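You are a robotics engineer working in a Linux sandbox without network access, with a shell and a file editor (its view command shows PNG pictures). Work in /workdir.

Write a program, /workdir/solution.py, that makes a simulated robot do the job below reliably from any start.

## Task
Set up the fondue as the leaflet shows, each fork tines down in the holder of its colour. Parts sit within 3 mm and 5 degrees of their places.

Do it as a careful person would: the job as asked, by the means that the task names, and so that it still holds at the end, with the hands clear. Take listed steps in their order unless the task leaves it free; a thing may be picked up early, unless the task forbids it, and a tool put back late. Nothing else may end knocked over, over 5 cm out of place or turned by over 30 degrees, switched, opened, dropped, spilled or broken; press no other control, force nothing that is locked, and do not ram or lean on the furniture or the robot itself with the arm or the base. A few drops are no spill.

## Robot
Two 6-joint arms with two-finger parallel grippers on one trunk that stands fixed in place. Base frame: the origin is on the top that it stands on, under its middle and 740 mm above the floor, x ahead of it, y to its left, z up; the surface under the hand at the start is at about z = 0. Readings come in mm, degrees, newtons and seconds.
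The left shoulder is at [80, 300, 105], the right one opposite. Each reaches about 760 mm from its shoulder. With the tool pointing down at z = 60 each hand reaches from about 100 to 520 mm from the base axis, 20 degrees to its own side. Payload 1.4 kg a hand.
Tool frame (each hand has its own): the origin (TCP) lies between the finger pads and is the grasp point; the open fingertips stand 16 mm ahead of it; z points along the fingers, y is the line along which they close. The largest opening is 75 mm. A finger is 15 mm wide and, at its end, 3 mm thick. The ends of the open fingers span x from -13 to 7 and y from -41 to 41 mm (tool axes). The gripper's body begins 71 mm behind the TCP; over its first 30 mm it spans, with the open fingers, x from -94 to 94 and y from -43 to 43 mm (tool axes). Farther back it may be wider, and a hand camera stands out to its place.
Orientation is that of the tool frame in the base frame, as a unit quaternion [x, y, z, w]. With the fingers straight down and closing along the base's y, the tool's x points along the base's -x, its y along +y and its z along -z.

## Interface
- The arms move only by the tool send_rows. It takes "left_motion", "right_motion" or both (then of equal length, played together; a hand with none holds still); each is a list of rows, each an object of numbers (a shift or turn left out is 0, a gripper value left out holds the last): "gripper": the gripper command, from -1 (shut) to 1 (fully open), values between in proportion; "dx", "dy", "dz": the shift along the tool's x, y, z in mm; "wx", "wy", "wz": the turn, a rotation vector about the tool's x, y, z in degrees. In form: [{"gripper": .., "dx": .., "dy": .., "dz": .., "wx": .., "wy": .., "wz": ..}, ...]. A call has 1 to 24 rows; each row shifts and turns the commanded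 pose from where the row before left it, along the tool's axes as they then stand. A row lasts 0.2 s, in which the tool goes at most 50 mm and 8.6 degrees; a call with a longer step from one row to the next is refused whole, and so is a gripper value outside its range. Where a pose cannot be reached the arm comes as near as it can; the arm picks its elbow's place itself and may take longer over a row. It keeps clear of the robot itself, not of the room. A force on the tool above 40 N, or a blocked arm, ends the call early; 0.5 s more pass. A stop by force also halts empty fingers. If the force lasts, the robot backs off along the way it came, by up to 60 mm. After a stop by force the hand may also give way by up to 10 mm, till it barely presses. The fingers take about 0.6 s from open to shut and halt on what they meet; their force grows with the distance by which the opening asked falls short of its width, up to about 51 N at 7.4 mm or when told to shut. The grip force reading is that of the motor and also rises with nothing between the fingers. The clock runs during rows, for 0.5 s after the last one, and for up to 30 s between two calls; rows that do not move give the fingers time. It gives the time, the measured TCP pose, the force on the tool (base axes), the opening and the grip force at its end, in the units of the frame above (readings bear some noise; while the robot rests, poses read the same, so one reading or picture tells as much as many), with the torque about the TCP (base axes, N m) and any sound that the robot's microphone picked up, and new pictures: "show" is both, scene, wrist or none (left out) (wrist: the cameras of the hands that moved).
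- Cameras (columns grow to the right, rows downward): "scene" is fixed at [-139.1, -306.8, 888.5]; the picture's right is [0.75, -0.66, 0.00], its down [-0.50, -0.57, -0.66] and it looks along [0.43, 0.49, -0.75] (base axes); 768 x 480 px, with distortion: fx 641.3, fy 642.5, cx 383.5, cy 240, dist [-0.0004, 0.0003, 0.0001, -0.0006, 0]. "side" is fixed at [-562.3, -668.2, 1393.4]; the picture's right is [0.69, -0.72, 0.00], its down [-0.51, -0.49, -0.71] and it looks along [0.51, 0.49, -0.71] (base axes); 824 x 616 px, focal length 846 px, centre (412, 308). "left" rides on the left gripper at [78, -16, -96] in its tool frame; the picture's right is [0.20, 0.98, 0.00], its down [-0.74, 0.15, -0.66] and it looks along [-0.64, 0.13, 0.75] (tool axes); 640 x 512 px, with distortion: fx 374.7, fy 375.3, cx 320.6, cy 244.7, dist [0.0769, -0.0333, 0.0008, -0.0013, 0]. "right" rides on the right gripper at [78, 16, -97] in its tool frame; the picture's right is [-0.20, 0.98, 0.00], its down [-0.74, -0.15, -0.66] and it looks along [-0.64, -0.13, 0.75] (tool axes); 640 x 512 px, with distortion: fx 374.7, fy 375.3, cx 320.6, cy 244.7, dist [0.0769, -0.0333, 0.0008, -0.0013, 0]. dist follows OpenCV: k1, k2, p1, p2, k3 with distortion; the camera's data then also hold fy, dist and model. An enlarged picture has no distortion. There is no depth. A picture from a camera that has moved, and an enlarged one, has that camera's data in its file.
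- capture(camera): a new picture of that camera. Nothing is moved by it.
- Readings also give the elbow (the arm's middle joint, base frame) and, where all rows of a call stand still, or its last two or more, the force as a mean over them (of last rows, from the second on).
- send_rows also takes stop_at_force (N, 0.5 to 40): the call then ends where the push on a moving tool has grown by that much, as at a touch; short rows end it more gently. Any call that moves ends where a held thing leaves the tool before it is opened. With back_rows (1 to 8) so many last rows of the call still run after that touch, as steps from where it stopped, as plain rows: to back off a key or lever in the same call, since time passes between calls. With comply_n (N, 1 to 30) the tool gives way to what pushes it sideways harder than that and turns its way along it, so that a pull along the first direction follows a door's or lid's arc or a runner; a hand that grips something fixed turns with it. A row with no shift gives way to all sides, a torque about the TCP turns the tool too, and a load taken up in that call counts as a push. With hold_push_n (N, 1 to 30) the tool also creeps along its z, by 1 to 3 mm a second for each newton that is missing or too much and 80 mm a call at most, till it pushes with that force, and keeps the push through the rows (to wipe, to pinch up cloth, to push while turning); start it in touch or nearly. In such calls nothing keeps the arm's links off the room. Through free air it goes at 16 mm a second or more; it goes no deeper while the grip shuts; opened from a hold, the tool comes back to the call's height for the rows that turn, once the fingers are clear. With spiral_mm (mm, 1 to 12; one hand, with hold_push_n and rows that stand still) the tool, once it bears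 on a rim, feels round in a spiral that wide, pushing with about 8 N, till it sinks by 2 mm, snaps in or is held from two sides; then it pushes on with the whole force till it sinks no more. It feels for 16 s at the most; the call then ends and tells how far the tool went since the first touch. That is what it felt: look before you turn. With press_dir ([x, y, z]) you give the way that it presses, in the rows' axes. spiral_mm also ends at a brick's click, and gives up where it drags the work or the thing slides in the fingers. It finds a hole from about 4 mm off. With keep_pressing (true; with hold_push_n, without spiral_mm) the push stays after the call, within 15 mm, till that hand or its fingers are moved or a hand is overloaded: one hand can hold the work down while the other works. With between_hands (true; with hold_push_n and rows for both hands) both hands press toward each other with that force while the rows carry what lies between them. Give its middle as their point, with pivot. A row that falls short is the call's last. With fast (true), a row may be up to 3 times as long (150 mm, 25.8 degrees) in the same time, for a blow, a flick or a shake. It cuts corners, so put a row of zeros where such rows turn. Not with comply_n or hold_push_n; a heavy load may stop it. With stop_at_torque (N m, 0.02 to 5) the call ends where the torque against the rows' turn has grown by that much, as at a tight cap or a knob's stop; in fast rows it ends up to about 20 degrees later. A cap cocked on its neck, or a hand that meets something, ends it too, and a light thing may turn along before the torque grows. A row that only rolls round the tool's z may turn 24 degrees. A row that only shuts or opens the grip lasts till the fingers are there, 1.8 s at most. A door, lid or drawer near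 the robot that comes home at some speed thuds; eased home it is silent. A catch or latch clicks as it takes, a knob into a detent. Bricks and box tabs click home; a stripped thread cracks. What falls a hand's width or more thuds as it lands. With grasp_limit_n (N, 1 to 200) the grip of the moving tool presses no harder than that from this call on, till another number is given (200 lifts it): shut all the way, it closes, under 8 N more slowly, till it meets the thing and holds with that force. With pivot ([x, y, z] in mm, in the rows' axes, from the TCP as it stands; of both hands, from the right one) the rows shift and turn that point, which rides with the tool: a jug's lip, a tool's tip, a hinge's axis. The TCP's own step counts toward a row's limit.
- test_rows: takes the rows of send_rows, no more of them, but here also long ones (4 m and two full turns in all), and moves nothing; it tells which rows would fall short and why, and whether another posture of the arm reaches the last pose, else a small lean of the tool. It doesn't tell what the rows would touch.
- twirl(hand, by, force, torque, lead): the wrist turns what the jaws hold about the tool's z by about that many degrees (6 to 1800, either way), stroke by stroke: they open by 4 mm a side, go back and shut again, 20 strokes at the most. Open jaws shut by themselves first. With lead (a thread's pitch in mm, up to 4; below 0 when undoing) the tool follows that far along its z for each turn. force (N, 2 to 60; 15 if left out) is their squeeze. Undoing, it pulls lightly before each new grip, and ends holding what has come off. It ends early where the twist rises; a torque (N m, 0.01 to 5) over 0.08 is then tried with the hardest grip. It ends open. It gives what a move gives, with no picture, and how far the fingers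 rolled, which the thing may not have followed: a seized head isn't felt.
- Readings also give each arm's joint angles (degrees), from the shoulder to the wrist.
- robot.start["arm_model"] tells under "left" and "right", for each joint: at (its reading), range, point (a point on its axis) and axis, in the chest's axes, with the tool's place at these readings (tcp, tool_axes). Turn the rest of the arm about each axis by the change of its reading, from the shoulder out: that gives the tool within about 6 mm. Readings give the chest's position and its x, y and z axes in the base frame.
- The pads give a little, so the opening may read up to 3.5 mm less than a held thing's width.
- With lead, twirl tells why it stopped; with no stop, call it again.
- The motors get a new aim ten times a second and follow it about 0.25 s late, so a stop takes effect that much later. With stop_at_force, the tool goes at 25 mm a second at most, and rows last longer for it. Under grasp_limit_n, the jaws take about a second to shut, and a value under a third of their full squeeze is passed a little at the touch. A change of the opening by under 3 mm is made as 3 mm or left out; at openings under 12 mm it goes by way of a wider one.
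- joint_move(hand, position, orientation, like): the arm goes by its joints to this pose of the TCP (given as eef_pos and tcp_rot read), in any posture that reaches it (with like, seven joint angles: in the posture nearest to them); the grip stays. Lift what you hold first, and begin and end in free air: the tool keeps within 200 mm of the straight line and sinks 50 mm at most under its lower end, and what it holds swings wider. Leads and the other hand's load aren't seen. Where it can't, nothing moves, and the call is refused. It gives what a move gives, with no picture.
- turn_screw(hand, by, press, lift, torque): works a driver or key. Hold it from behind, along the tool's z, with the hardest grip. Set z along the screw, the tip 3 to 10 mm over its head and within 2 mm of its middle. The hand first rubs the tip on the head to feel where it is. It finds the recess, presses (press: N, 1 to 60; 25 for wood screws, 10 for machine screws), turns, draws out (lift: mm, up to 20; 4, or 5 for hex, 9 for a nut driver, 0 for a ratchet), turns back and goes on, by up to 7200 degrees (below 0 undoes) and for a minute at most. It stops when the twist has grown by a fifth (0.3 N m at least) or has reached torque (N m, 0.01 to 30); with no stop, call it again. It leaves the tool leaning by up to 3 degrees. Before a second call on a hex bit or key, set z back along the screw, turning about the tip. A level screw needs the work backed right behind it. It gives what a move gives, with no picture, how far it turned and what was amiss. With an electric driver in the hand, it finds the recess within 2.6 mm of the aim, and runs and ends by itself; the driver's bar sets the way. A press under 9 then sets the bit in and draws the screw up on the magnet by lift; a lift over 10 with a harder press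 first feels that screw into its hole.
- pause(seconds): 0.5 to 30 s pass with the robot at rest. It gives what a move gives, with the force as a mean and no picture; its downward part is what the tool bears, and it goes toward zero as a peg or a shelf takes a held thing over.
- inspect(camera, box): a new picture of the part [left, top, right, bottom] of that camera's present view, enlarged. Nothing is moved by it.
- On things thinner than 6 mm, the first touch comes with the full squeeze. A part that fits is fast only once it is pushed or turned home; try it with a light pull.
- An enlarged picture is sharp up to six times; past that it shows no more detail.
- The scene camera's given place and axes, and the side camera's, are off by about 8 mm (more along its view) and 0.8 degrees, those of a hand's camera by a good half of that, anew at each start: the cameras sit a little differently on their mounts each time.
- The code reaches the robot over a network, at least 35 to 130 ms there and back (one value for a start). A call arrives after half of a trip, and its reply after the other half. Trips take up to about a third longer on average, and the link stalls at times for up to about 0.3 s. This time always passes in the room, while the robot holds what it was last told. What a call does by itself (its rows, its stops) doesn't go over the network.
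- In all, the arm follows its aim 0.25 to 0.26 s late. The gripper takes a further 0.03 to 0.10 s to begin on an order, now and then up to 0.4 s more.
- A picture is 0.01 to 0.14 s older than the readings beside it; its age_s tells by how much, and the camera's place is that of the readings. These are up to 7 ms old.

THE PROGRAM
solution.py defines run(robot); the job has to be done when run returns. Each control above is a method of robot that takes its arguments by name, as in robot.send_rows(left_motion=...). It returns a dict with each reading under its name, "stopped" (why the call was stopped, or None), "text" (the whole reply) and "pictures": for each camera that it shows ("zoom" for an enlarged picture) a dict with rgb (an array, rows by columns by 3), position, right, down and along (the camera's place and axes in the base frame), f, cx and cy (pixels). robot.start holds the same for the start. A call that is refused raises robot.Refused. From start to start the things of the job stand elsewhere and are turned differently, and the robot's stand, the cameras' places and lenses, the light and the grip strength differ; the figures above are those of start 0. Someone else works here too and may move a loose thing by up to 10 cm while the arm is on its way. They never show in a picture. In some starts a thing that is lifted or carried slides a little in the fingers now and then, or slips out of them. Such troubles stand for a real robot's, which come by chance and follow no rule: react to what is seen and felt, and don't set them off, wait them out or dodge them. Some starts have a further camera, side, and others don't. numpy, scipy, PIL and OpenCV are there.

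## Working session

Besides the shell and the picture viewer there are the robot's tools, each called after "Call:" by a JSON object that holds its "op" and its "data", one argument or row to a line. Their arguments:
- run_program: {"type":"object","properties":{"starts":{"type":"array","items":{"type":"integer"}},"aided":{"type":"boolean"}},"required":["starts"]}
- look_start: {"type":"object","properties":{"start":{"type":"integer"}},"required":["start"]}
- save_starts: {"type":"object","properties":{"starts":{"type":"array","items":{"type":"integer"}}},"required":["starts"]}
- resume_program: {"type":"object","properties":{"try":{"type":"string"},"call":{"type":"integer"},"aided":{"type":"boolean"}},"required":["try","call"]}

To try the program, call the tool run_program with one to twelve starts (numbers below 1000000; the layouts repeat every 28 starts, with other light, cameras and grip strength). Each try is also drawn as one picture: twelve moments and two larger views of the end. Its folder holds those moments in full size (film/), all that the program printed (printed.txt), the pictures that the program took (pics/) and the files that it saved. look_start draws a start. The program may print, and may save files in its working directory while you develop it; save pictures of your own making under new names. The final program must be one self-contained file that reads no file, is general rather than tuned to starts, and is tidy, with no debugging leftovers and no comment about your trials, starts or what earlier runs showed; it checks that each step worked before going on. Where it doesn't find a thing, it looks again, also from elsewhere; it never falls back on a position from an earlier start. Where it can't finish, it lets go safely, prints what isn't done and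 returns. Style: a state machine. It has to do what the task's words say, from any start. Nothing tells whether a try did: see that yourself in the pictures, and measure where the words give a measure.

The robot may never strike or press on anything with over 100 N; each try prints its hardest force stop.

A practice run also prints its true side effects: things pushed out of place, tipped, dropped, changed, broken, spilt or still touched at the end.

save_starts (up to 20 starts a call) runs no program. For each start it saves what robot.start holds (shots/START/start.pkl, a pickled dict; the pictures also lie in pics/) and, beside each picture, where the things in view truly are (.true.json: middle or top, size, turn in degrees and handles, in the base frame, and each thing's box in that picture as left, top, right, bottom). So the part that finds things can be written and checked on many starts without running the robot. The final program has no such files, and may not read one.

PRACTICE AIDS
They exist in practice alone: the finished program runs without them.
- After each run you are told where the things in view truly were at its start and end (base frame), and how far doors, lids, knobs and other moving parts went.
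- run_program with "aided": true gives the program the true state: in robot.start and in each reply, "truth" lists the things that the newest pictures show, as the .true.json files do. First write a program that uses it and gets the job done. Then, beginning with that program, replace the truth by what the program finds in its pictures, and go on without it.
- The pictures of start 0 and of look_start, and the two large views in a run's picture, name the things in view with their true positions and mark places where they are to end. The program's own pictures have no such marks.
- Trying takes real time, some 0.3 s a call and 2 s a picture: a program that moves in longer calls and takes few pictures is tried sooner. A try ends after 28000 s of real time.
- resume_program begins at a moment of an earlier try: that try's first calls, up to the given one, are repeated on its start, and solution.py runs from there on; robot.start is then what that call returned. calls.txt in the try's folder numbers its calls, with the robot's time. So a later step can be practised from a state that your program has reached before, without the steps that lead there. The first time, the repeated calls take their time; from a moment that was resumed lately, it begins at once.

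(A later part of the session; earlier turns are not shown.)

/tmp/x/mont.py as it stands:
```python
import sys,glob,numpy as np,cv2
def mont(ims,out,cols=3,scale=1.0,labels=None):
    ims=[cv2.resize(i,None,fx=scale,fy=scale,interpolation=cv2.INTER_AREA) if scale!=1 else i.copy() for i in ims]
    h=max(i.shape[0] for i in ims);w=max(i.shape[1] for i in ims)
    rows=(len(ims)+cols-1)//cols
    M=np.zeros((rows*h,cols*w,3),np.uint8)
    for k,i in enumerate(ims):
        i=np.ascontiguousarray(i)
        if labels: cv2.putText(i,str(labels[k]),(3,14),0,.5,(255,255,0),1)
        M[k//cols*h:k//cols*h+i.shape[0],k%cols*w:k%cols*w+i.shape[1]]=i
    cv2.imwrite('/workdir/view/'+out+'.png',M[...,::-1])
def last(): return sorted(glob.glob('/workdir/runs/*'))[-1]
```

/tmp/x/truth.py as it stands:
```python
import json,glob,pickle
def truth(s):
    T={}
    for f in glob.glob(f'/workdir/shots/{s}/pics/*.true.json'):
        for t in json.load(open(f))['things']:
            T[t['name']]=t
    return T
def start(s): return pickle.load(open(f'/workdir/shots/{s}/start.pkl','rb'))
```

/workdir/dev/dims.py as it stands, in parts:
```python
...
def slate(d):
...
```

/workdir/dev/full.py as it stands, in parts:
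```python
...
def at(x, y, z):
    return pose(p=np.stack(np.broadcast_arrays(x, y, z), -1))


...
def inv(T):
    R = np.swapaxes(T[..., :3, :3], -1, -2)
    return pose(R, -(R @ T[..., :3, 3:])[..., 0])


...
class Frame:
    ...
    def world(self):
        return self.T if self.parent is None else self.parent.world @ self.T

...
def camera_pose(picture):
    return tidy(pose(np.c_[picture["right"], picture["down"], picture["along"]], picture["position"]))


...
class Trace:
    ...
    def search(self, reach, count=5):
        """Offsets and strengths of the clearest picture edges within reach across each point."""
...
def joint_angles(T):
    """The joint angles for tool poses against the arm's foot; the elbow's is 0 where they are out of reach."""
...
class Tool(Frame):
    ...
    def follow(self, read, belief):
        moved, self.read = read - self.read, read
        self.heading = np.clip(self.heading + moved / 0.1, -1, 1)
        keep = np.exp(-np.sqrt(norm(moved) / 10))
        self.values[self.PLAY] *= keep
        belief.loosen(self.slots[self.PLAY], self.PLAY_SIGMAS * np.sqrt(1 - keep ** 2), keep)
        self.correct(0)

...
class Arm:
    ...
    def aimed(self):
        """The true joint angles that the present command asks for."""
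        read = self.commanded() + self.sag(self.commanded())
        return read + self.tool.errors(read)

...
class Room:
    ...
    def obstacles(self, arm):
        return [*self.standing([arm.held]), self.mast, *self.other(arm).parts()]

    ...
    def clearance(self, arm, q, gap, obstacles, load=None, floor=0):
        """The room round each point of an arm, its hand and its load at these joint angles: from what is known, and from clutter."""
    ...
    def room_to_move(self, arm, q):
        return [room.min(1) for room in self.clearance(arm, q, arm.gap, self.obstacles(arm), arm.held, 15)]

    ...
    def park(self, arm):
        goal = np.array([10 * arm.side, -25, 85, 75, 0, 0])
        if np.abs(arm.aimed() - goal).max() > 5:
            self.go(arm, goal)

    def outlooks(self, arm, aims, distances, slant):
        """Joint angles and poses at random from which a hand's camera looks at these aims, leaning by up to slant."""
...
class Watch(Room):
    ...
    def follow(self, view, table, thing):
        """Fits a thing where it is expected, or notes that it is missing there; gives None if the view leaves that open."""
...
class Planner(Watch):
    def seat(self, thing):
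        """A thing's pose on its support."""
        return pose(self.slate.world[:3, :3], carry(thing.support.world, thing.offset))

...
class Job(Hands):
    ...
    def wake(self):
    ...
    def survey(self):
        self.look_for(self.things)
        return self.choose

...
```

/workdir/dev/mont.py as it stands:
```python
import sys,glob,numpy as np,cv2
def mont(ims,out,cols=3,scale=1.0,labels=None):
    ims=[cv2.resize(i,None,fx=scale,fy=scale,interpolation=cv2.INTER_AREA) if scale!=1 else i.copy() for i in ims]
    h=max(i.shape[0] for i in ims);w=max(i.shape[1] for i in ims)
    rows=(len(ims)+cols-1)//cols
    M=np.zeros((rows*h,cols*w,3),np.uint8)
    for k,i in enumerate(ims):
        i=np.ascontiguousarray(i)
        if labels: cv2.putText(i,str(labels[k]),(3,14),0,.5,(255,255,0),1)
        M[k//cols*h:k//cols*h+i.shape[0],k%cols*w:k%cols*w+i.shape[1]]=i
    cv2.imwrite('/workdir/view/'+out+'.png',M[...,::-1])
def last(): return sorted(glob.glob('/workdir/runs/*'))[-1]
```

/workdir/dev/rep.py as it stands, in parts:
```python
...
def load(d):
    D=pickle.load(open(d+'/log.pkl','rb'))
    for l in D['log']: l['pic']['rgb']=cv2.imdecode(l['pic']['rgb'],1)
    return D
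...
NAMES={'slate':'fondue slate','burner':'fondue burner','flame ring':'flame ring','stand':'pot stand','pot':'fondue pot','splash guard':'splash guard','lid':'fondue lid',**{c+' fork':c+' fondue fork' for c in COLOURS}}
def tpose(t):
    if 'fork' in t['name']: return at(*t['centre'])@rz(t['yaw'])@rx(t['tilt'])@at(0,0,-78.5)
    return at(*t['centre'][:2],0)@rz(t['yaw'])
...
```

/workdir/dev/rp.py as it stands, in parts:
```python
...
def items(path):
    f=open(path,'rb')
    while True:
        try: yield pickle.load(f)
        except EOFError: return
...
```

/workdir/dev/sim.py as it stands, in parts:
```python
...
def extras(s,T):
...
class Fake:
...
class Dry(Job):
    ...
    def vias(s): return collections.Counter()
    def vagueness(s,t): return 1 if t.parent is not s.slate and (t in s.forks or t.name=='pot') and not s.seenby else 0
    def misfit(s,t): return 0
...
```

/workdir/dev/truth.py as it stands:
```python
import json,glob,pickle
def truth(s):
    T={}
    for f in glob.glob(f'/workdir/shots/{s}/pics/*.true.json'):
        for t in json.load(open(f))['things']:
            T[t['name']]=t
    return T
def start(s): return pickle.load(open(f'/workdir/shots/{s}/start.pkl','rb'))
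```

View /workdir/view/a.png

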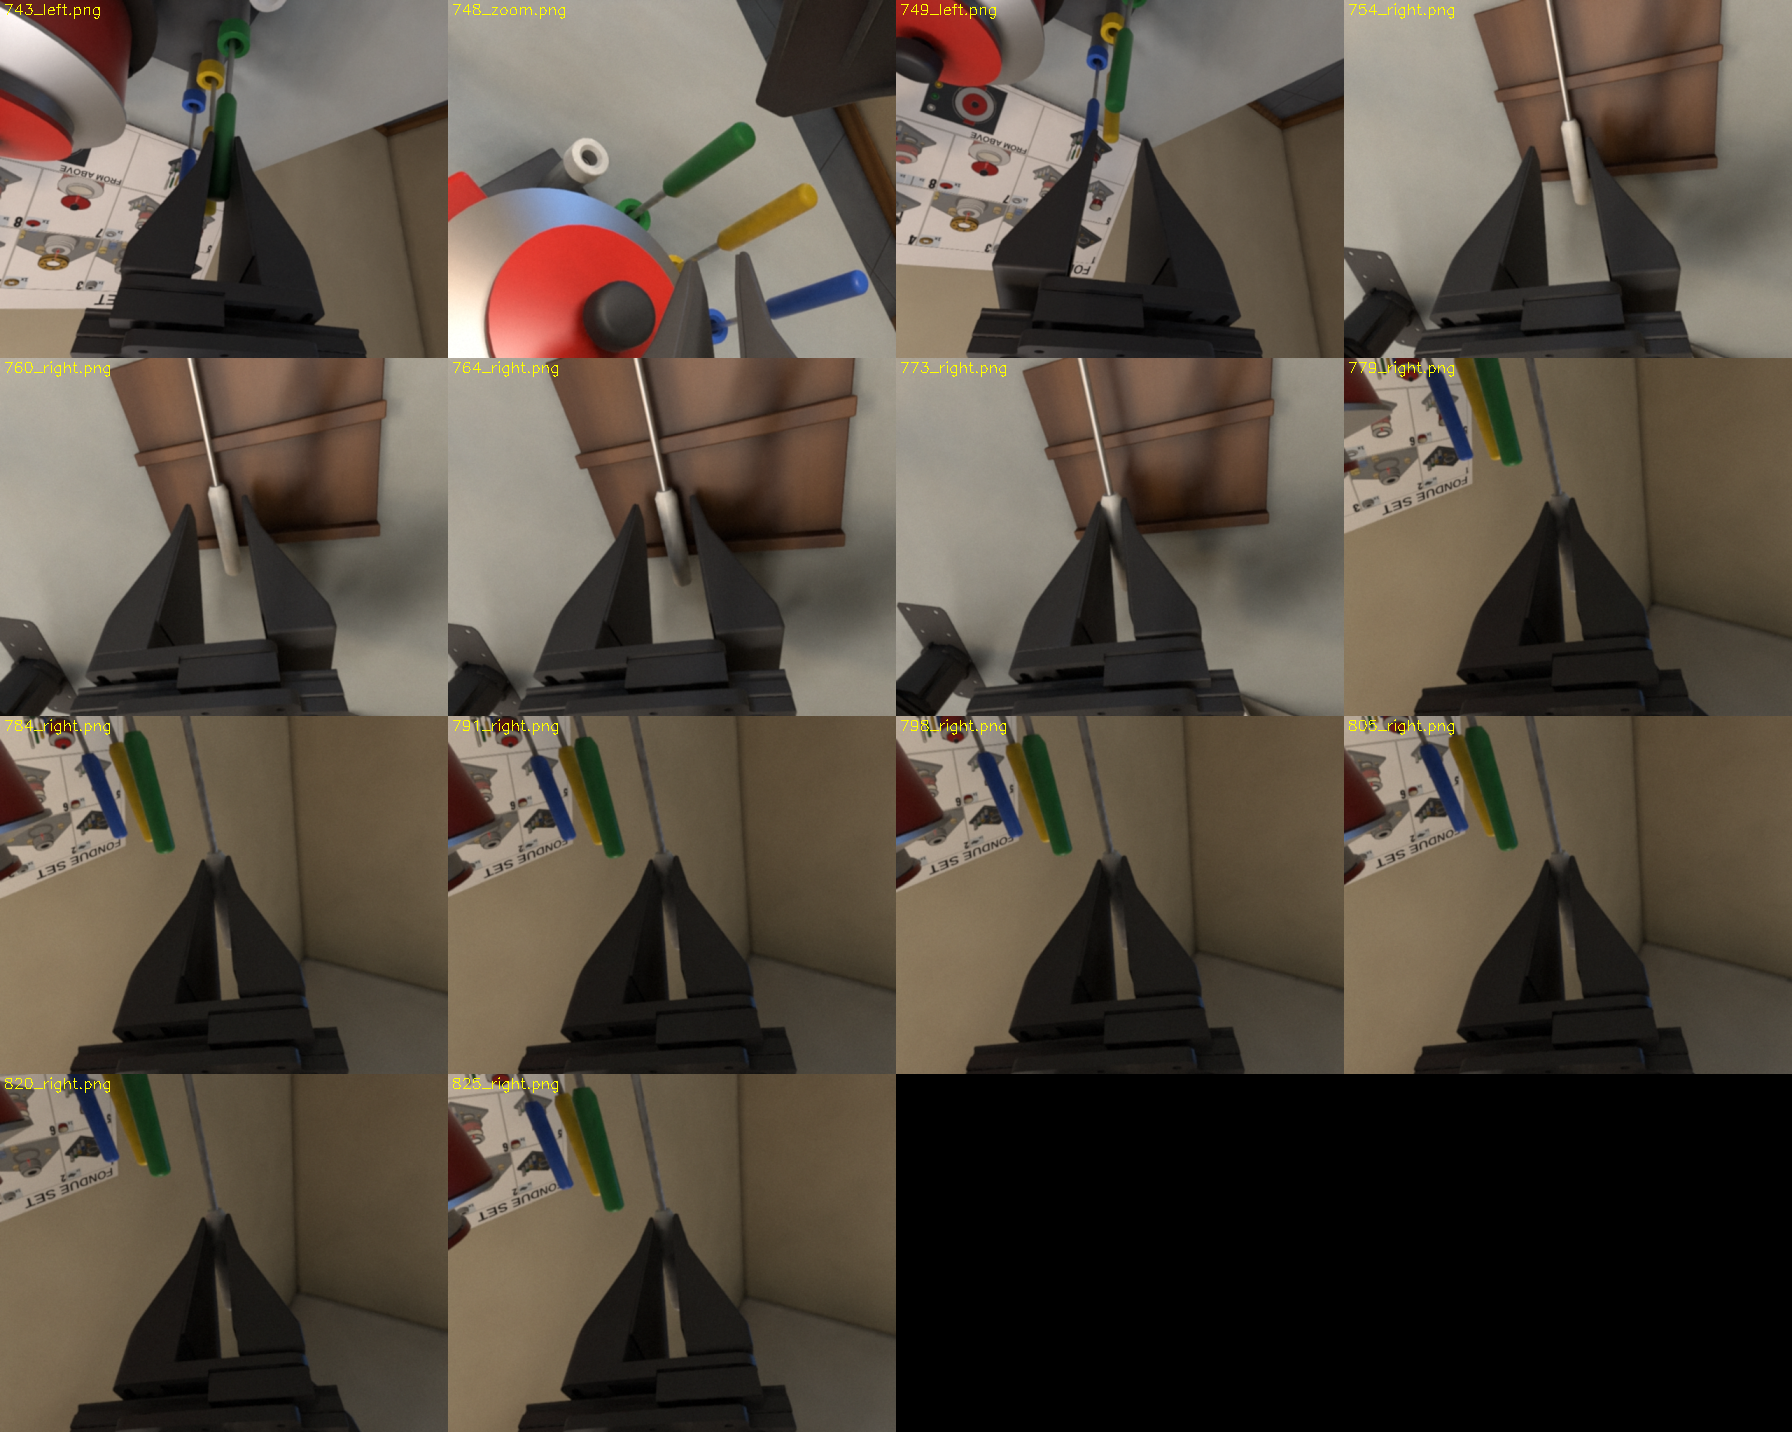

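```bash
cd /workdir/dev; cat rep.py | head -30; cat > b438.py <<'E'
from sim import *
s=18
T=truth(s)
R=Fake(start(s)); J=Dry(R); R.job=J; R.X=extras(s,T); J.looks=0; J.story=[]
J.truth={t:tpose(T[NAMES[t.name]]) for t in J.things}
J.wake(); J.survey()
for t in [*J.stack,*J.forks[:3]]:
    t.parent=J.slate; t.T=at(*t.place); t.placed=True; t.berth=7*(t in J.stack)
for a in J.arms: J.park(a)
pic=json.load(open('../runs/031_start438/pics/779_right.json'))
L,Rt=J.arms
tool=camera_pose(pic)@inv(Rt.camera.T)
q=joint_angles(inv(Rt.drawn_foot)@tool); print(q, tool[:3,3], J.slate.world[:3,3])
Rt.tool.follow(q,J.belief)
room,cl=J.clearance(L,L.aimed()[None],L.gap,J.obstacles(L),None,15); print('now',room.min(),room.argmin(),room.shape,cl.min())
fork=J.forks[3]
qq,c=J.outlooks(L,np.tile(J.seat(fork)[:3,3]+(0,0,100),(5000,1)),(200,600),78)
a,b=J.room_to_move(L,qq); print(len(qq),np.percentile(a,[50,90,99,100]),np.percentile(b,[50,90,100]),(np.minimum(a,b)>22).sum(),(np.minimum(a,b)>10).sum())
E
python b438.py
```

```text
from full import *
import pickle,glob,time
from truth import truth
from mont import mont
np.set_printoptions(precision=2,suppress=True,linewidth=200)
def load(d):
    D=pickle.load(open(d+'/log.pkl','rb'))
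    for l in D['log']: l['pic']['rgb']=cv2.imdecode(l['pic']['rgb'],1)
    return D
class Rb: pass
def draw(view,things,others=(),g=.8):
    im=np.ascontiguousarray((255*(view.rgb/255.)**g).astype('uint8'))
    for t in things:
        tr=Trace(view,t,[*things,*others],5)
        for p in tr.pixels: cv2.circle(im,(int(p[0]*16),int(p[1]*16)),12,(0,255,255),-1,cv2.LINE_AA,4)
    return im
NAMES={'slate':'fondue slate','burner':'fondue burner','flame ring':'flame ring','stand':'pot stand','pot':'fondue pot','splash guard':'splash guard','lid':'fondue lid',**{c+' fork':c+' fondue fork' for c in COLOURS}}
def tpose(t):
    if 'fork' in t['name']: return at(*t['centre'])@rz(t['yaw'])@rx(t['tilt'])@at(0,0,-78.5)
    return at(*t['centre'][:2],0)@rz(t['yaw'])
def errs(room,T):
    """errors against truth after the best planar alignment"""
    th=[t for t in room.things if t.known]; mid=lambda t,P:carry(P,(0,0,78.5) if 'fork' in t.name else (0,0,0))
    A=np.array([mid(t,t.world) for t in th]); B=np.array([mid(t,tpose(T[NAMES[t.name]])) for t in th])
    a,b=A-A.mean(0),B-B.mean(0); ang=np.arctan2((a[:,0]*b[:,1]-a[:,1]*b[:,0]).sum(),(a[:,:2]*b[:,:2]).sum())/RAD
    e=carry(rz(ang),a)-b; e[:,2]=(A-B)[:,2]
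    return {t.name:x.round(1).tolist() for t,x in zip(th,e)},(A-B).mean(0),ang
[76.38 50.97 43.02 16.71 35.09 11.09] [301.75 320.19 197.38] [340. 247.   0.]
now -26.142945617929417 164 (1, 345) 70.76829388089527
46 [-46.87  -9.08   6.34  10.2 ] [40.37 65.97 75.49] 0 1
```

```bash
cd /workdir/dev; python - <<'E'
from mont import mont
import cv2,glob,os
d='/workdir/runs/031_start438/pics/'
fs=sorted(glob.glob(d+'*.png'),key=lambda f:int(os.path.basename(f).split('_')[0]))
fs=[f for f in fs if 919<=int(os.path.basename(f).split('_')[0])<=978]
print([os.path.basename(f) for f in fs])
ims=[cv2.imread(f)[...,::-1] for f in fs]
mont(ims,'a',4,0.6,[os.path.basename(f) for f in fs])
E
```

```text
['919_left.png', '931_left.png', '936_left.png', '939_left.png', '952_left.png', '959_left.png', '962_left.png', '968_right.png', '971_right.png', '974_right.png', '978_left.png']
```

View /workdir/view/a.png

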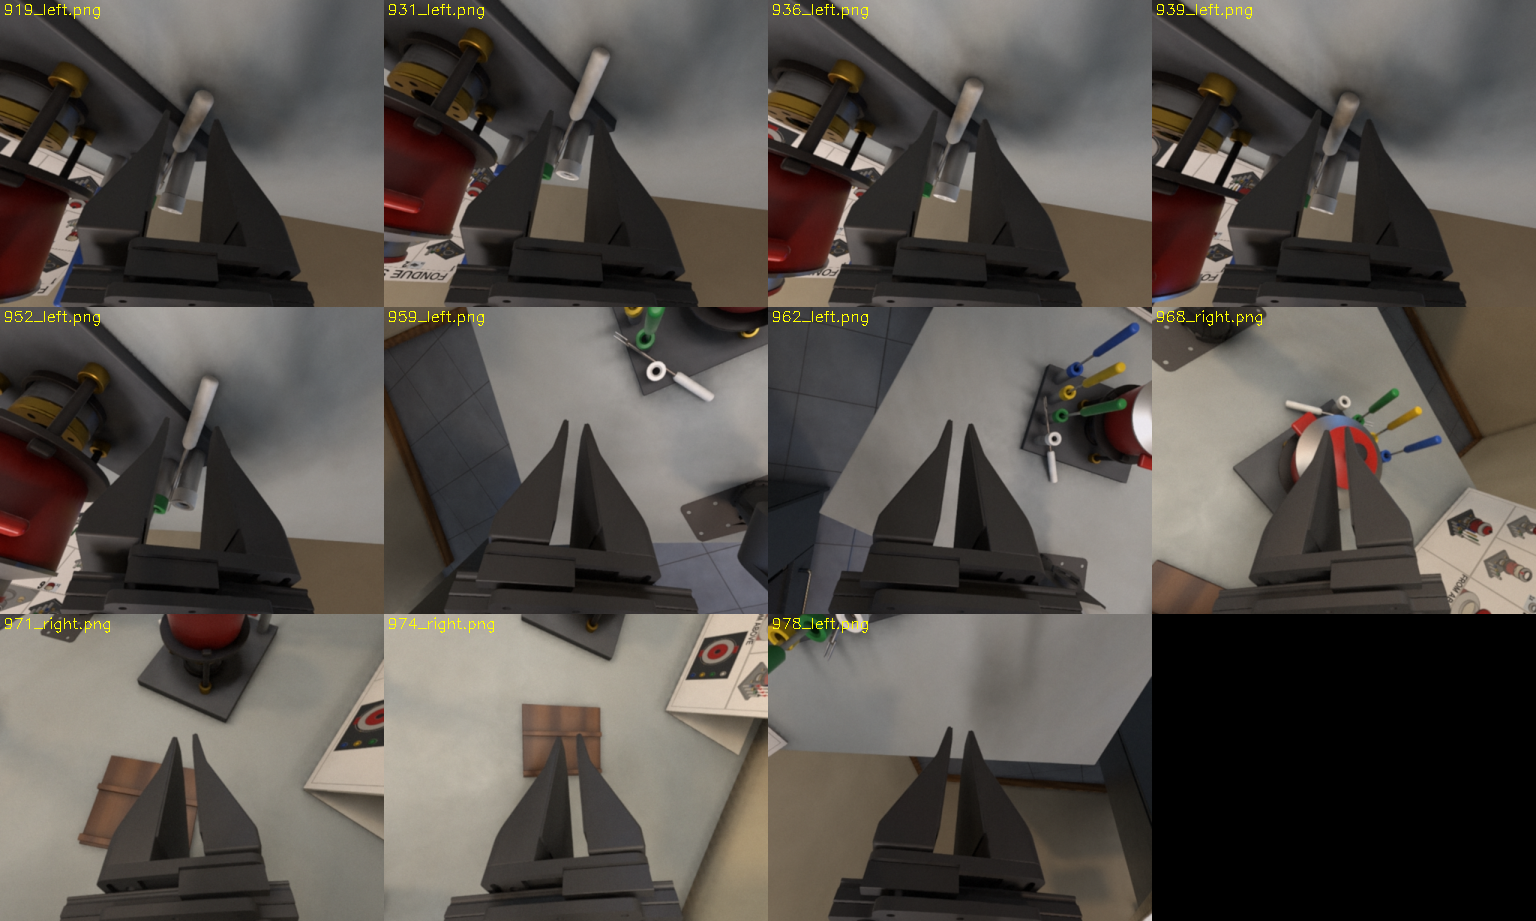

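```bash
cd /workdir/runs; ls */log.txt | wc -l; grep -c "outlook . inf" */log.txt | grep -v ":0"; python - <<'E'
import glob,re,collections,numpy as np
out=collections.defaultdict(list)
for f in sorted(glob.glob('*/log.txt')):
    if int(f[:3])<15: continue
    L=open(f).read().split('\n'); cur=None; vg=None; kind=None; napp=0
    for l in L:
        m=re.search(r' grasp (\w+) (.*?) (top|across|offer|take) ',l)
        if m: kind=m[3]
        m=re.search(r' put (\w+) (.*?) at',l)
        if m: cur=m[2]; vg=None; napp=0; wit=0; arm=m[1][0]; done=False; continue
        if cur:
            if 'look' in l:
                m=re.search(r'vg ([\d.]+)',l); vg=float(m[1]) if m else vg; napp=0
                if re.search(r'look (\w)',l)[1]!=arm: wit+=1
            if ' app ' in l:
                napp+=1
                if napp==5 and vg and not done: out[('fork ' +kind) if 'fork' in cur else cur].append((vg,wit,f[:12])); done=True
            if 'release' in l or 'SETBACK' in l: cur=None
for k,v in out.items():
    a=np.array([x[0] for x in v]); print(k,len(v),np.percentile(a,[50,90,99]).round(2),sorted(v)[-4:],'no witness',sum(x[1]==0 for x in v))
E
```

```text
99
015_start64/log.txt:1
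020_start304/log.txt:3
020_start326/log.txt:4
028_start372/log.txt:5
flame ring 47 [0.39 0.52 0.69] [(0.54, 7, '018_start115'), (0.57, 7, '016_start84/'), (0.6, 7, '015_start58/'), (0.77, 6, '020_start302')] no witness 2
stand 46 [0.3  0.37 0.42] [(0.39, 0, '016_start101'), (0.39, 0, '018_start111'), (0.42, 0, '018_start119'), (0.42, 0, '030_start430')] no witness 43
pot 67 [0.36 0.46 0.52] [(0.5, 0, '018_start80/'), (0.5, 0, '020_start310'), (0.52, 0, '015_start65/'), (0.52, 0, '016_start84/')] no witness 24
splash guard 55 [0.34 0.37 0.4 ] [(0.38, 0, '015_start68/'), (0.38, 0, '015_start75/'), (0.38, 0, '020_start318'), (0.43, 0, '018_start111')] no witness 54
fork take 52 [0.52 0.7  1.04] [(0.72, 3, '020_start326'), (0.76, 3, '018_start78/'), (0.93, 3, '018_start78/'), (1.15, 5, '018_start78/')] no witness 0
fork across 146 [0.68 1.08 4.24] [(1.69, 8, '028_start374'), (3.74, 3, '020_start304'), (4.64, 2, '020_start326'), (7.15, 0, '024_start372')] no witness 1
lid 29 [0.35 0.47 0.62] [(0.46, 0, '018_start111'), (0.51, 0, '015_start73/'), (0.56, 3, '016_start103'), (0.65, 0, '015_start77/')] no witness 5
burner 19 [0.37 0.42 0.44] [(0.4, 0, '020_start310'), (0.42, 0, '018_start113'), (0.43, 0, '016_start93/'), (0.44, 0, '018_start110')] no witness 18
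```

```bash
cd /workdir/runs; for r in 020_start304 020_start326 028_start372 024_start372; do echo == $r; n=$(grep -n "outlook . inf" $r/log.txt | head -1 | cut -d: -f1); [ -z "$n" ] && n=$(grep -n "vg 7.15" $r/log.txt | head -1| cut -d: -f1); sed -n "$((n-9)),$((n+45))p" $r/log.txt | grep -v " app " | cut -c1-190 | head -24; done
```

```text
== 020_start304
 807  1173 SETBACK place Setback the white fork does not go down
 807  1173 RECOVER white fork
 810  1177 PLACE white fork
 812  1187  put right white fork at [309.  289.3  14.8] q [76.1 42.3 76.2 -9.1 38.1 12.6]
 815  1190   look r gap 10.2 white 73/0.75 [ 0.3 -0.7 -0.3 -0.5  0.   0.2]; err [-11.2   4.8  -3.5] tilt 1.5/3; vg 3.62
 815  1190   outlook l inf
 820  1195   look r gap 10.2 white 75/0.77 [ 0.3 -0.5 -0.2 -0.4 -0.   0. ]; err [-11.3   4.8  -3.4] tilt 0.8/3; vg 3.67
 820  1195   outlook l inf
 827  1202   look r gap 10.2 white 74/0.76 [-0.1 -0.1 -0.  -0.1  0.1  0.1]; err [-10.2   4.4  -3.9] tilt 0.6/2; vg 3.74
 827  1202   outlook l inf
 842  1216   look r gap 10.2 slate 87/0.84; white 68/0.76 [ 0.1  0.1  0.1  0.2 -0.1 -0.1]; err [-11.8   4.4  -3.7] tilt 2.8/2; serr [-12.    4.7   0.3]; vg 3.82
 843  1217  release: off goal [ 1.3  0.3  4.1  2.3 -1.5 -0.6] TRUE [-3.   1.6  8. ] tilt 2
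 847  1222   look r gap 24.0 slate 189/0.81; white 60/0.93 [-0.5  0.  -0.8 -0.9  1.3 -0. ]; err [-9.5  5.7  4.6] tilt 1.4/3; serr [-12.    4.7   0.3]; vg 3.86
 847  1222 CHECK white fork
 847  1222   outlook l 0.86
 847  1222   outlook r 1.01
 851  1231   look l gap 9.3 z2.2 d371 e68 slate 481/0.88; white 66/0.89 [-1.  -0.7 -2.1  0.5 -1.1 -0.1]; err [-11.9   4.3   2.5] tilt 2.3/3; serr [-12.    4.7   0.3]; vg 0.70
 851  1231  MISFIT white fork 0.47 [-0.2 -0.4  1.3  1.3 -1.9 44.4] abs [-0.4  0.2  1.3] TRUE [-2.9  2.6 -1. ] tilt 3
 851  1231  MISFIT white fork 0.47 [-0.2 -0.4  1.3  1.3 -1.9 44.4] abs [-0.4  0.2  1.3] TRUE [-2.9  2.6 -1. ] tilt 3
 851  1231 REVIEW white fork
 851  1231   outlook l 1.65
 851  1231   outlook r 2.37
 855  1244   look l gap 9.3 z1.6 d306 e79 slate 246/0.87; white 80/0.82 [-0.7  0.1  0.1  0.4  0.1 -0. ]; err [-12.4   3.9   2.6] tilt 2.5/3; serr [-11.9   4.7   0.3]; vg 1.26
 855  1244   outlook l 0.52
== 020_start326
 617   844   look r gap 28.4 white 121/0.78 [-0.2  0.1 -0.1 -0.   0.   0. ]; err [10.7  2.4  0.4] tilt 87.1/87
 620   848  grasped True gap 10.5
 623   851   look r gap 10.5 white 78/0.86 [ 0.2 -0.  -1.  -0.3 -0.   0.5]; err [8.9 3.1 0.4] tilt 86.6/86
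 623   851 PLACE white fork
 623   851  put right white fork at [303.2 339.   14.4] q [75.4 50.5 63.5 -5.8 27.1  9.6]
 629   874   look r gap 10.5 white 75/0.95 [-0.9 -1.3  0.8 -0.5  0.4 -0. ]; err [5.3 2.9 0.9] tilt 1.4/1; vg 5.03
 629   874   outlook l inf
 634   878   look r gap 10.5 white 74/0.96 [-0.1 -0.2 -0.2  0.  -0.  -0.1]; err [5.4 2.7 0.4] tilt 0.2/1; vg 4.64
 634   878   outlook l inf
 649   890   look r gap 10.5 slate 200/0.85; white 62/0.89 [-0.7 -0.8 -0.1 -0.2  0.3 -0.4]; err [5.6 2.2 0.2] tilt 1.2/2; serr [7.9 2.7 0.1]; vg 4.86
 650   892  release: off goal [-1.  -2.2  0.3  1.2 -0.3 -0. ] TRUE [-3.9 -0.1  0. ] tilt 2
 652   895    moved fondue pot [337.0, 223.0, 106.0] -> [334.0, 218.0, 106.0] tilt 0 yaw -85.0
 652   895    moved splash guard [337.0, 222.0, 139.0] -> [334.0, 218.0, 139.0] tilt 0 yaw -57.0
 652   895    moved fondue lid [337.0, 222.0, 161.0] -> [334.0, 218.0, 161.0] tilt 0 yaw 21.0
 654   896   look r gap 24.3 slate 237/0.81; !pot 44/0.39; !splas 39/0.21; white 64/0.81 [-0.4  0.1 -0.4  1.   1.   0. ]; err [ 8.8  0.6 -0.1] tilt 2.1/3; serr [10.9  1.   0.5]; vg 4.88
 654   896 CHECK white fork
 654   896   outlook l inf
 654   896   outlook r 1.18
 659   908   look r gap 10.3 z1.7 d313 e56 slate 86/0.94; !pot 39/0.54; white 109/0.94 [ 2.   2.   0.1  0.8 -0.9 -0.1]; err [8.8 1.8 0.2] tilt 3.0/3; serr [9.8 1.4 0.7]; vg 0.92
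 659   908  MISFIT white fork 0.59 [ 0.7 -0.  -0.2  2.1 -2.1 74.9] abs [ 0.1 -0.7 -0.2] TRUE [-4.8 -1.2  0. ] tilt 3
 659   908  MISFIT white fork 0.59 [ 0.7 -0.  -0.2  2.1 -2.1 74.9] abs [ 0.1 -0.7 -0.2] TRUE [-4.8 -1.2  0. ] tilt 3
 659   908 REVIEW white fork
 659   908   outlook l 1.64
 659   908   outlook r 2.21
== 028_start372
 178   303   look r gap 28.0 slate 207/0.88; !burne 44/0.61; blue  102/0.88 [-0.  -0.1 -0.1 -0.   0.  -0. ]; !white 59/0.47 MISSING; err [3.5 0.3 0.4] tilt 86.6/87; serr [3.  0.7 0.1]
 182   309  grasped True gap 10.4
 185   312   look r gap 10.4 slate 246/0.92; blue  45/0.82 [-0.9 -0.3 -0.9 -0.3  0.1  0.4]; !white 102/0.26 MISSING; err [ 2.9 -0.2  0.8] tilt 86.5/87; serr [3.1 0.7 0.1]
 185   312 PLACE blue fork
 185   312  put right blue fork at [195.3 130.   14.4] q [ 49.1  35.9  85.8  59.  -60.   89.9]
 189   325   look r gap 10.4 slate 265/0.94; blue  42/0.95 [ 1.9 -0.8 -1.2 -0.5 -1.2  0.2]; err [ 3.2  1.2 -0.3] tilt 2.4/1; serr [3.2 0.6 0.1]; vg 2.91
 189   325   outlook l inf
 194   330   look r gap 10.4 slate 279/0.94; blue  42/0.95 [ 0.4 -0.1 -0.6 -0.1 -0.3  0.2]; err [ 3.1  1.7 -0.7] tilt 0.4/1; serr [3.2 0.7 0.1]; vg 2.41
 194   330   outlook l 1.38
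 198   339   look l gap 10.0 z1.9 d267 e49 slate 448/0.95; blue  66/1.00 [-1.3  0.4  1.1  0.3  0.9 -0.1]; !white 42/0.29 MISSING; err [2.9 1.  0.6] tilt 0.5/1; serr [3.  0.7 0.2]; vg 1.13
 205   345   look l gap 10.0 z1.9 d262 e49 slate 381/0.97; blue  71/1.00 [ 0.4 -0.   0.4  0.1  0.2 -0.1]; !white 77/0.19 MISSING; err [3.1 1.7 0.4] tilt 0.8/1; serr [3.  0.6 0.2]; vg 1.29
 206   345   look r gap 10.4 slate 270/0.95; blue  42/0.95 [ 0.  -0.  -0.2 -0.1 -0.1  0. ]; err [3.  1.6 0.4] tilt 0.8/1; serr [3.  0.6 0.2]; vg 0.98
 220   358   look l gap 10.0 z1.9 d313 e56 slate 428/0.96; blue  91/0.92 [-1.6  1.5  0.   0.9  1.2  0.3]; !white 10/0.20 MISSING; err [ 3.1  1.5 -0. ] tilt 3.4/4; serr [3.  0.6 0.2]; vg 1.26
 221   358   look r gap 10.4 slate 343/0.94; blue  42/0.88 [ 0.1 -0.2  0.  -0.1 -0.1 -0.2]; err [ 2.9  1.1 -0.2] tilt 3.3/4; serr [2.9 0.6 0.2]; vg 0.99
 222   360  release: off goal [-0.2  0.6 -0.2  1.6  2.9 -0.1] TRUE [2.  4.7 0. ] tilt 4
 226   365   look l gap 10.0 z1.9 d314 e56 slate 428/0.97; blue  103/0.94 [-0.5  0.8 -0.4 -0.5  0.9  0.1]; !white 23/0.26 MISSING; err [2.6 0.6 0.4] tilt 3.9/4; serr [2.9 0.6 0.2]; vg 2.42
 227   365   look r gap 24.4 slate 466/0.92; blue  77/0.90 [-0.1 -0.8  0.2 -0.6  0.   0.1]; err [2.7 0.6 0.6] tilt 3.8/4; serr [3.  0.7 0.2]; vg 0.74
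 227   365 CHECK blue fork
 227   365  MISFIT blue fork 0.76 [ -0.7   0.5  -0.4  -0.    3.8 -15. ] abs [-0.4 -0.7 -0.4] TRUE [-0.1  5.5 -1. ] tilt 4
 227   365  MISFIT blue fork 0.76 [ -0.7   0.5  -0.4  -0.    3.8 -15. ] abs [-0.4 -0.7 -0.4] TRUE [-0.1  5.5 -1. ] tilt 4
 233   379   look r gap 10.4 !slate 14/1.00; !white 53/0.26 MISSING; err [174.4 -41.5   8.6] tilt 87.0/90
 234   385    moved leaflet [644.0, 232.0, 133.0] -> [394.0, -496.0, 133.0] tilt 0 yaw -109.0
 238   392   look l gap 10.0 slate 185/0.92; !white 48/0.17 MISSING; err [174.4 -41.5   8.6] tilt 87.0/90; serr [3.2 0.6 0.3]
 244   409   look r gap 10.4 slate 206/0.91; !flame 94/0.38 MISSING; !white 48/0.21 MISSING; err [174.4 -41.5   8.6] tilt 87.0/90; serr [3.2 0.5 0.3]
== 024_start372
  72   123  grasped True gap 9.8
  75   126   look r gap 9.8 slate 287/0.85; white 44/0.89 [ 0.2 -0.8 -1.8 -0.8  0.2 -0.3]; err [3.9 0.2 0.1] tilt 86.4/87; serr [3.  1.6 0.3]
  75   126 SET_DOWN white fork
  75   126  put right white fork at [129.  135.8   1.8] q [ 69.4   7.4 123.6  25.  -16.7 -32.5]
  78   132   look r gap 9.8 slate 222/0.86; white 44/0.80 [ 0.   0.1 -0.3 -0.1 -0.  -0. ]; err [ 3.5 -0.1  0.1] tilt 87.1/88; serr [2.9 1.3 0.3]; vg 7.19
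  83   136   look r gap 9.8 slate 203/0.85; white 45/0.82 [-0.  -0.  -0.1 -0.1 -0.   0. ]; err [ 3.  -0.1 -0.9] tilt 87.8/89; serr [2.8 1.2 0.3]; vg 7.15
  90   141   look r gap 9.8 slate 193/0.87; white 44/0.86 [ 0.2 -0.2 -0.6 -0.3 -0.1 -0.1]; err [ 3.5 -0.5 -0.8] tilt 88.2/89; serr [2.9 1.4 0.3]; vg 7.16
  91   142  release: off goal [ 0.3  1.5  0.8  0.1  0.3 -0.1] 
  95   147   look r gap 23.8 slate 226/0.84; white 102/0.92 [ 0.2 -0.1  0.8  0.3  0.1 -0.2]; err [ 3.3 -0.7 -0.5] tilt 88.5/90; serr [2.8 1.3 0.3]; vg 8.87
  95   147 SHIFTED white fork [149.3  61.3   5.5]
 100   159   look r gap 9.6 slate 191/0.93; white 49/0.90 [-0.4  0.2  0.9  0.5  0.1  0.2]; err [ 3.1 -0.4 -0.3] tilt 89.0/90; serr [2.8 1.4 0.3]; vg 8.84
 101   165    moved leaflet [644.0, 232.0, 133.0] -> [394.0, -496.0, 133.0] tilt 0 yaw -109.0
 104   170   look l gap 10.0 slate 167/0.90; white 51/0.94 [-0.3  0.5  0.3  0.4 -0.1  0.2]; err [ 2.9  0.1 -0.5] tilt 89.4/90; serr [2.6 1.4 0.4]; vg 8.77
 107   174   look l gap 10.0 slate 189/0.91; white 48/0.81 [-0.3  0.2  0.7  0.4  0.2  0.1]; err [ 2.7  0.3 -0.4] tilt 89.8/90; serr [2.6 1.2 0.4]; vg 8.69
 111   185   look r gap 9.6 slate 306/0.89; !flame 56/0.55; white 53/0.77 [ 0.3  0.5 -0.2  0.2  0.1  0.4]; err [2.9 0.  0.1] tilt 89.8/90; serr [2.6 1.  0.4]; vg 8.58
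 111   185 FORGOTTEN
 112   189 PICK white fork
 112   189  grasp right white fork across tilt 27 at [334.4 -22.6  30.5] q [ 42.   17.6 108.3  32.5 -15.7 -32.6]
 114   195    moved leaflet [394.0, -496.0, 133.0] -> [644.0, 232.0, 133.0] tilt 0 yaw -109.0
 116   196   look r gap 27.6 slate 226/0.86; !white 74/0.34 [-5.1  2.   0.9 -0.4  0.2 -3. ] MISSING; err [195.1 -53.4   9.9] tilt 87.0/90; serr [2.6 1.  0.4]
 116   196 SETBACK pick Setback the white fork is not where it was
 116   196 RECOVER white fork
 123   210   look r gap 9.2 slate 38/1.00; white 52/0.87 found; err [ 0.7  0.2 -4.1] tilt 88.5/90; serr [2.6 1.1 0.4]
 123   210 PICK white fork
```

```bash
cd /workdir/dev; nproc; sed -i 's/def vagueness(s,t): return 1 if t.parent/def vagueness(s,t): return 1.5 if t.parent/' sim.py; export OMP_NUM_THREADS=1 OPENBLAS_NUM_THREADS=1; time (seq 0 27 | xargs -P $(nproc) -n1 python sim.py > sim_before.txt 2>&1); sort -n sim_before.txt | cut -d'|' -f1 | sed -E 's/\[([0-9.inf]+) [0-9.]+s\]/[\1]/g; s/ w[0-9-]+\/[0-9]+//g' | cut -c1-260
```

```text
2
Still running in the background as job /tmp/bash_jobs.1000/d0afc58e0c83 (pid 6060).
```

```bash
cat /tmp/bash_jobs.1000/d0afc58e0c83/stdout | sed -E 's/\[[0-9.]+\]//g; s/  +/ /g'; cat /tmp/bash_jobs.1000/d0afc58e0c83/stderr
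```

```text
2
0 bur:L20 fla:L19 sta:L19 pot:R40 (219,120) pot:L20 spl:R29 (219,120) spl:L30 lid:L29 blu:R23 yel:R12 gre:R23 whi:R20 >:L76 
The fondue is set up.
The fondue is set up.
The fondue is set up.
The fondue is set up.
The fondue is set up.
The fondue is set up.
The fondue is set up.
The fondue is set up.
The fondue is set up.
The fondue is set up.
The fondue is set up.
The fondue is set up.
The fondue is set up.
The fondue is set up.
The fondue is set up.
The fondue is set up.
The fondue is set up.
The fondue is set up.
The fondue is set up.
The fondue is set up.
The fondue is set up.
The fondue is set up.
The fondue is set up.
The fondue is set up.
The fondue is set up.
The fondue is set up.
The fondue is set up.
The fondue is set up.
1 bur:L20 fla:L19 sta:L40 pot:L30 spl:L40 lid:L29 blu:L15 yel:L15 gre:L23 whi:L15 
2 bur:L40 fla:L19 sta:L19 pot:R50 spl:R29 (280,40) spl:L29 lid:L40 blu:R20 >:L83 yel:L23 gre:R20 >:L58 whi:L23 
3 bur:L19 fla:L20 sta:L19 pot:L50 spl:R29 (219,160) spl:L30 lid:L40 blu:R12 yel:R10 >:L79 gre:R15 whi:L18 (230,-110) whi:R16 
4 bur:L20 fla:L19 sta:L19 pot:R40 (199,20) pot:L20 spl:R19 (219,120) spl:L30 lid:L40 blu:R12 yel:R20 >:L71 gre:R15 (199,-84) gre:R16 whi:R12 (199,-64) whi:R16 
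5 bur:L10 fla:L19 sta:L19 pot:R30 spl:R40 lid:L29 blu:R26 yel:R10 >:L85 gre:R20 >:L73 whi:L20 
6 bur:L20 fla:L10 sta:L19 pot:R50 spl:R40 (200,80) spl:L30 lid:L29 blu:L23 yel:L23 gre:R20 >:L54 whi:L23 
7 bur:L19 fla:L40 sta:L19 pot:L40 spl:R19 (199,-79) spl:L30 lid:L40 blu:R11 [inf] yel:R11 gre:R11 whi:R11 
8 bur:L19 fla:L19 sta:L19 pot:L40 spl:R19 (199,20) spl:L20 lid:L40 blu:R28 yel:R26 gre:R28 whi:R15 
9 bur:L20 fla:L19 sta:L29 pot:R40 (219,60) pot:L20 spl:R19 (219,40) spl:L30 lid:L40 blu:R12 yel:R20 >:L84 gre:R20 >:L68 whi:L20 (224,100) whi:R16 
10 bur:L29 fla:L29 sta:L50 pot:L40 spl:L40 lid:L40 blu:L15 yel:L15 gre:L23 whi:L15 
11 bur:L19 fla:L9 sta:L19 pot:R50 spl:R29 (480,-39) spl:L39 lid:L40 blu:R11 yel:R10 >:L78 gre:R10 >:L92 whi:R10 >:L79 
12 bur:L20 fla:L19 sta:L19 pot:L50 spl:R19 (200,-39) spl:L30 lid:L40 blu:R26 yel:R28 gre:R32 whi:R23 
13 bur:L19 fla:L19 sta:L19 pot:L40 spl:R19 (199,140) spl:L30 lid:L40 blu:R26 yel:R28 gre:R32 whi:R10 >:L53 
14 bur:L19 fla:L19 sta:L19 pot:L40 spl:R19 (199,20) spl:L30 lid:L40 blu:R26 yel:R28 gre:R20 >:L72 whi:R15 (460,-170) whi:R10 >:L61 
15 bur:L10 fla:L20 sta:L29 pot:R40 (239,160) pot:L20 spl:R29 (219,120) spl:L30 lid:L40 blu:R11 yel:R11 gre:R11 whi:R15 
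16 bur:L20 fla:L20 sta:L19 pot:R40 (199,40) pot:L20 spl:R19 (220,140) spl:L30 lid:L40 blu:R15 yel:R15 gre:R15 whi:R15 
17 bur:L10 fla:L19 sta:L29 pot:R40 (239,20) pot:L20 spl:R19 (219,-19) spl:L30 lid:L40 blu:R28 yel:R15 gre:R23 whi:R20 >:L73 
18 bur:L10 fla:L19 sta:L19 pot:L50 spl:R19 (180,-39) spl:L40 lid:L40 blu:R10 >:L67 yel:R10 >:L72 gre:R20 >:L69 whi:R10 >:L54 
19 bur:L20 fla:L19 sta:L19 pot:L40 spl:R19 (199,120) spl:L30 lid:L29 blu:R26 yel:R28 gre:R20 >:L53 whi:L20 (199,-4) whi:R16 
20 bur:L19 fla:L40 sta:L19 pot:L40 spl:R19 (199,120) spl:L30 lid:L40 blu:R26 yel:R15 gre:R15 whi:R15 
21 bur:L19 fla:L19 sta:L19 pot:R50 spl:R19 (219,0) spl:L30 lid:L40 blu:R15 yel:R20 >:L82 gre:R20 >:L78 whi:L20 
22 bur:L20 fla:L10 sta:L19 pot:R40 spl:R40 lid:L40 blu:R15 yel:R10 >:L81 gre:R20 >:L57 whi:L20 
23 bur:L19 fla:L29 sta:L19 pot:L40 spl:L40 lid:L40 blu:R26 yel:R28 gre:R15 whi:R15 (480,-169) whi:R10 >:L68 
24 bur:L19 fla:L19 sta:L19 pot:R50 spl:R9 (199,80) spl:L30 lid:L29 blu:R20 >:L59 yel:R20 >:L81 gre:R11 whi:R11 [inf] 
25 bur:L9 fla:L19 sta:L19 pot:R50 spl:L40 lid:L40 blu:R15 yel:R20 >:L74 gre:R20 >:L93 whi:L20 
26 bur:L19 fla:L19 sta:L19 pot:R50 spl:R9 (179,80) spl:L40 lid:L29 blu:R20 >:L68 yel:R20 >:L92 gre:R20 >:L94 whi:L23 
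27 bur:L19 fla:L10 sta:L19 pot:L50 spl:R29 (199,60) spl:L30 lid:L40 blu:R12 yel:R10 >:L76 gre:R20 >:L86 whi:L20 (250,-110) whi:R16 

real	16m24.766s
user	16m15.854s
sys	0m8.288s
```

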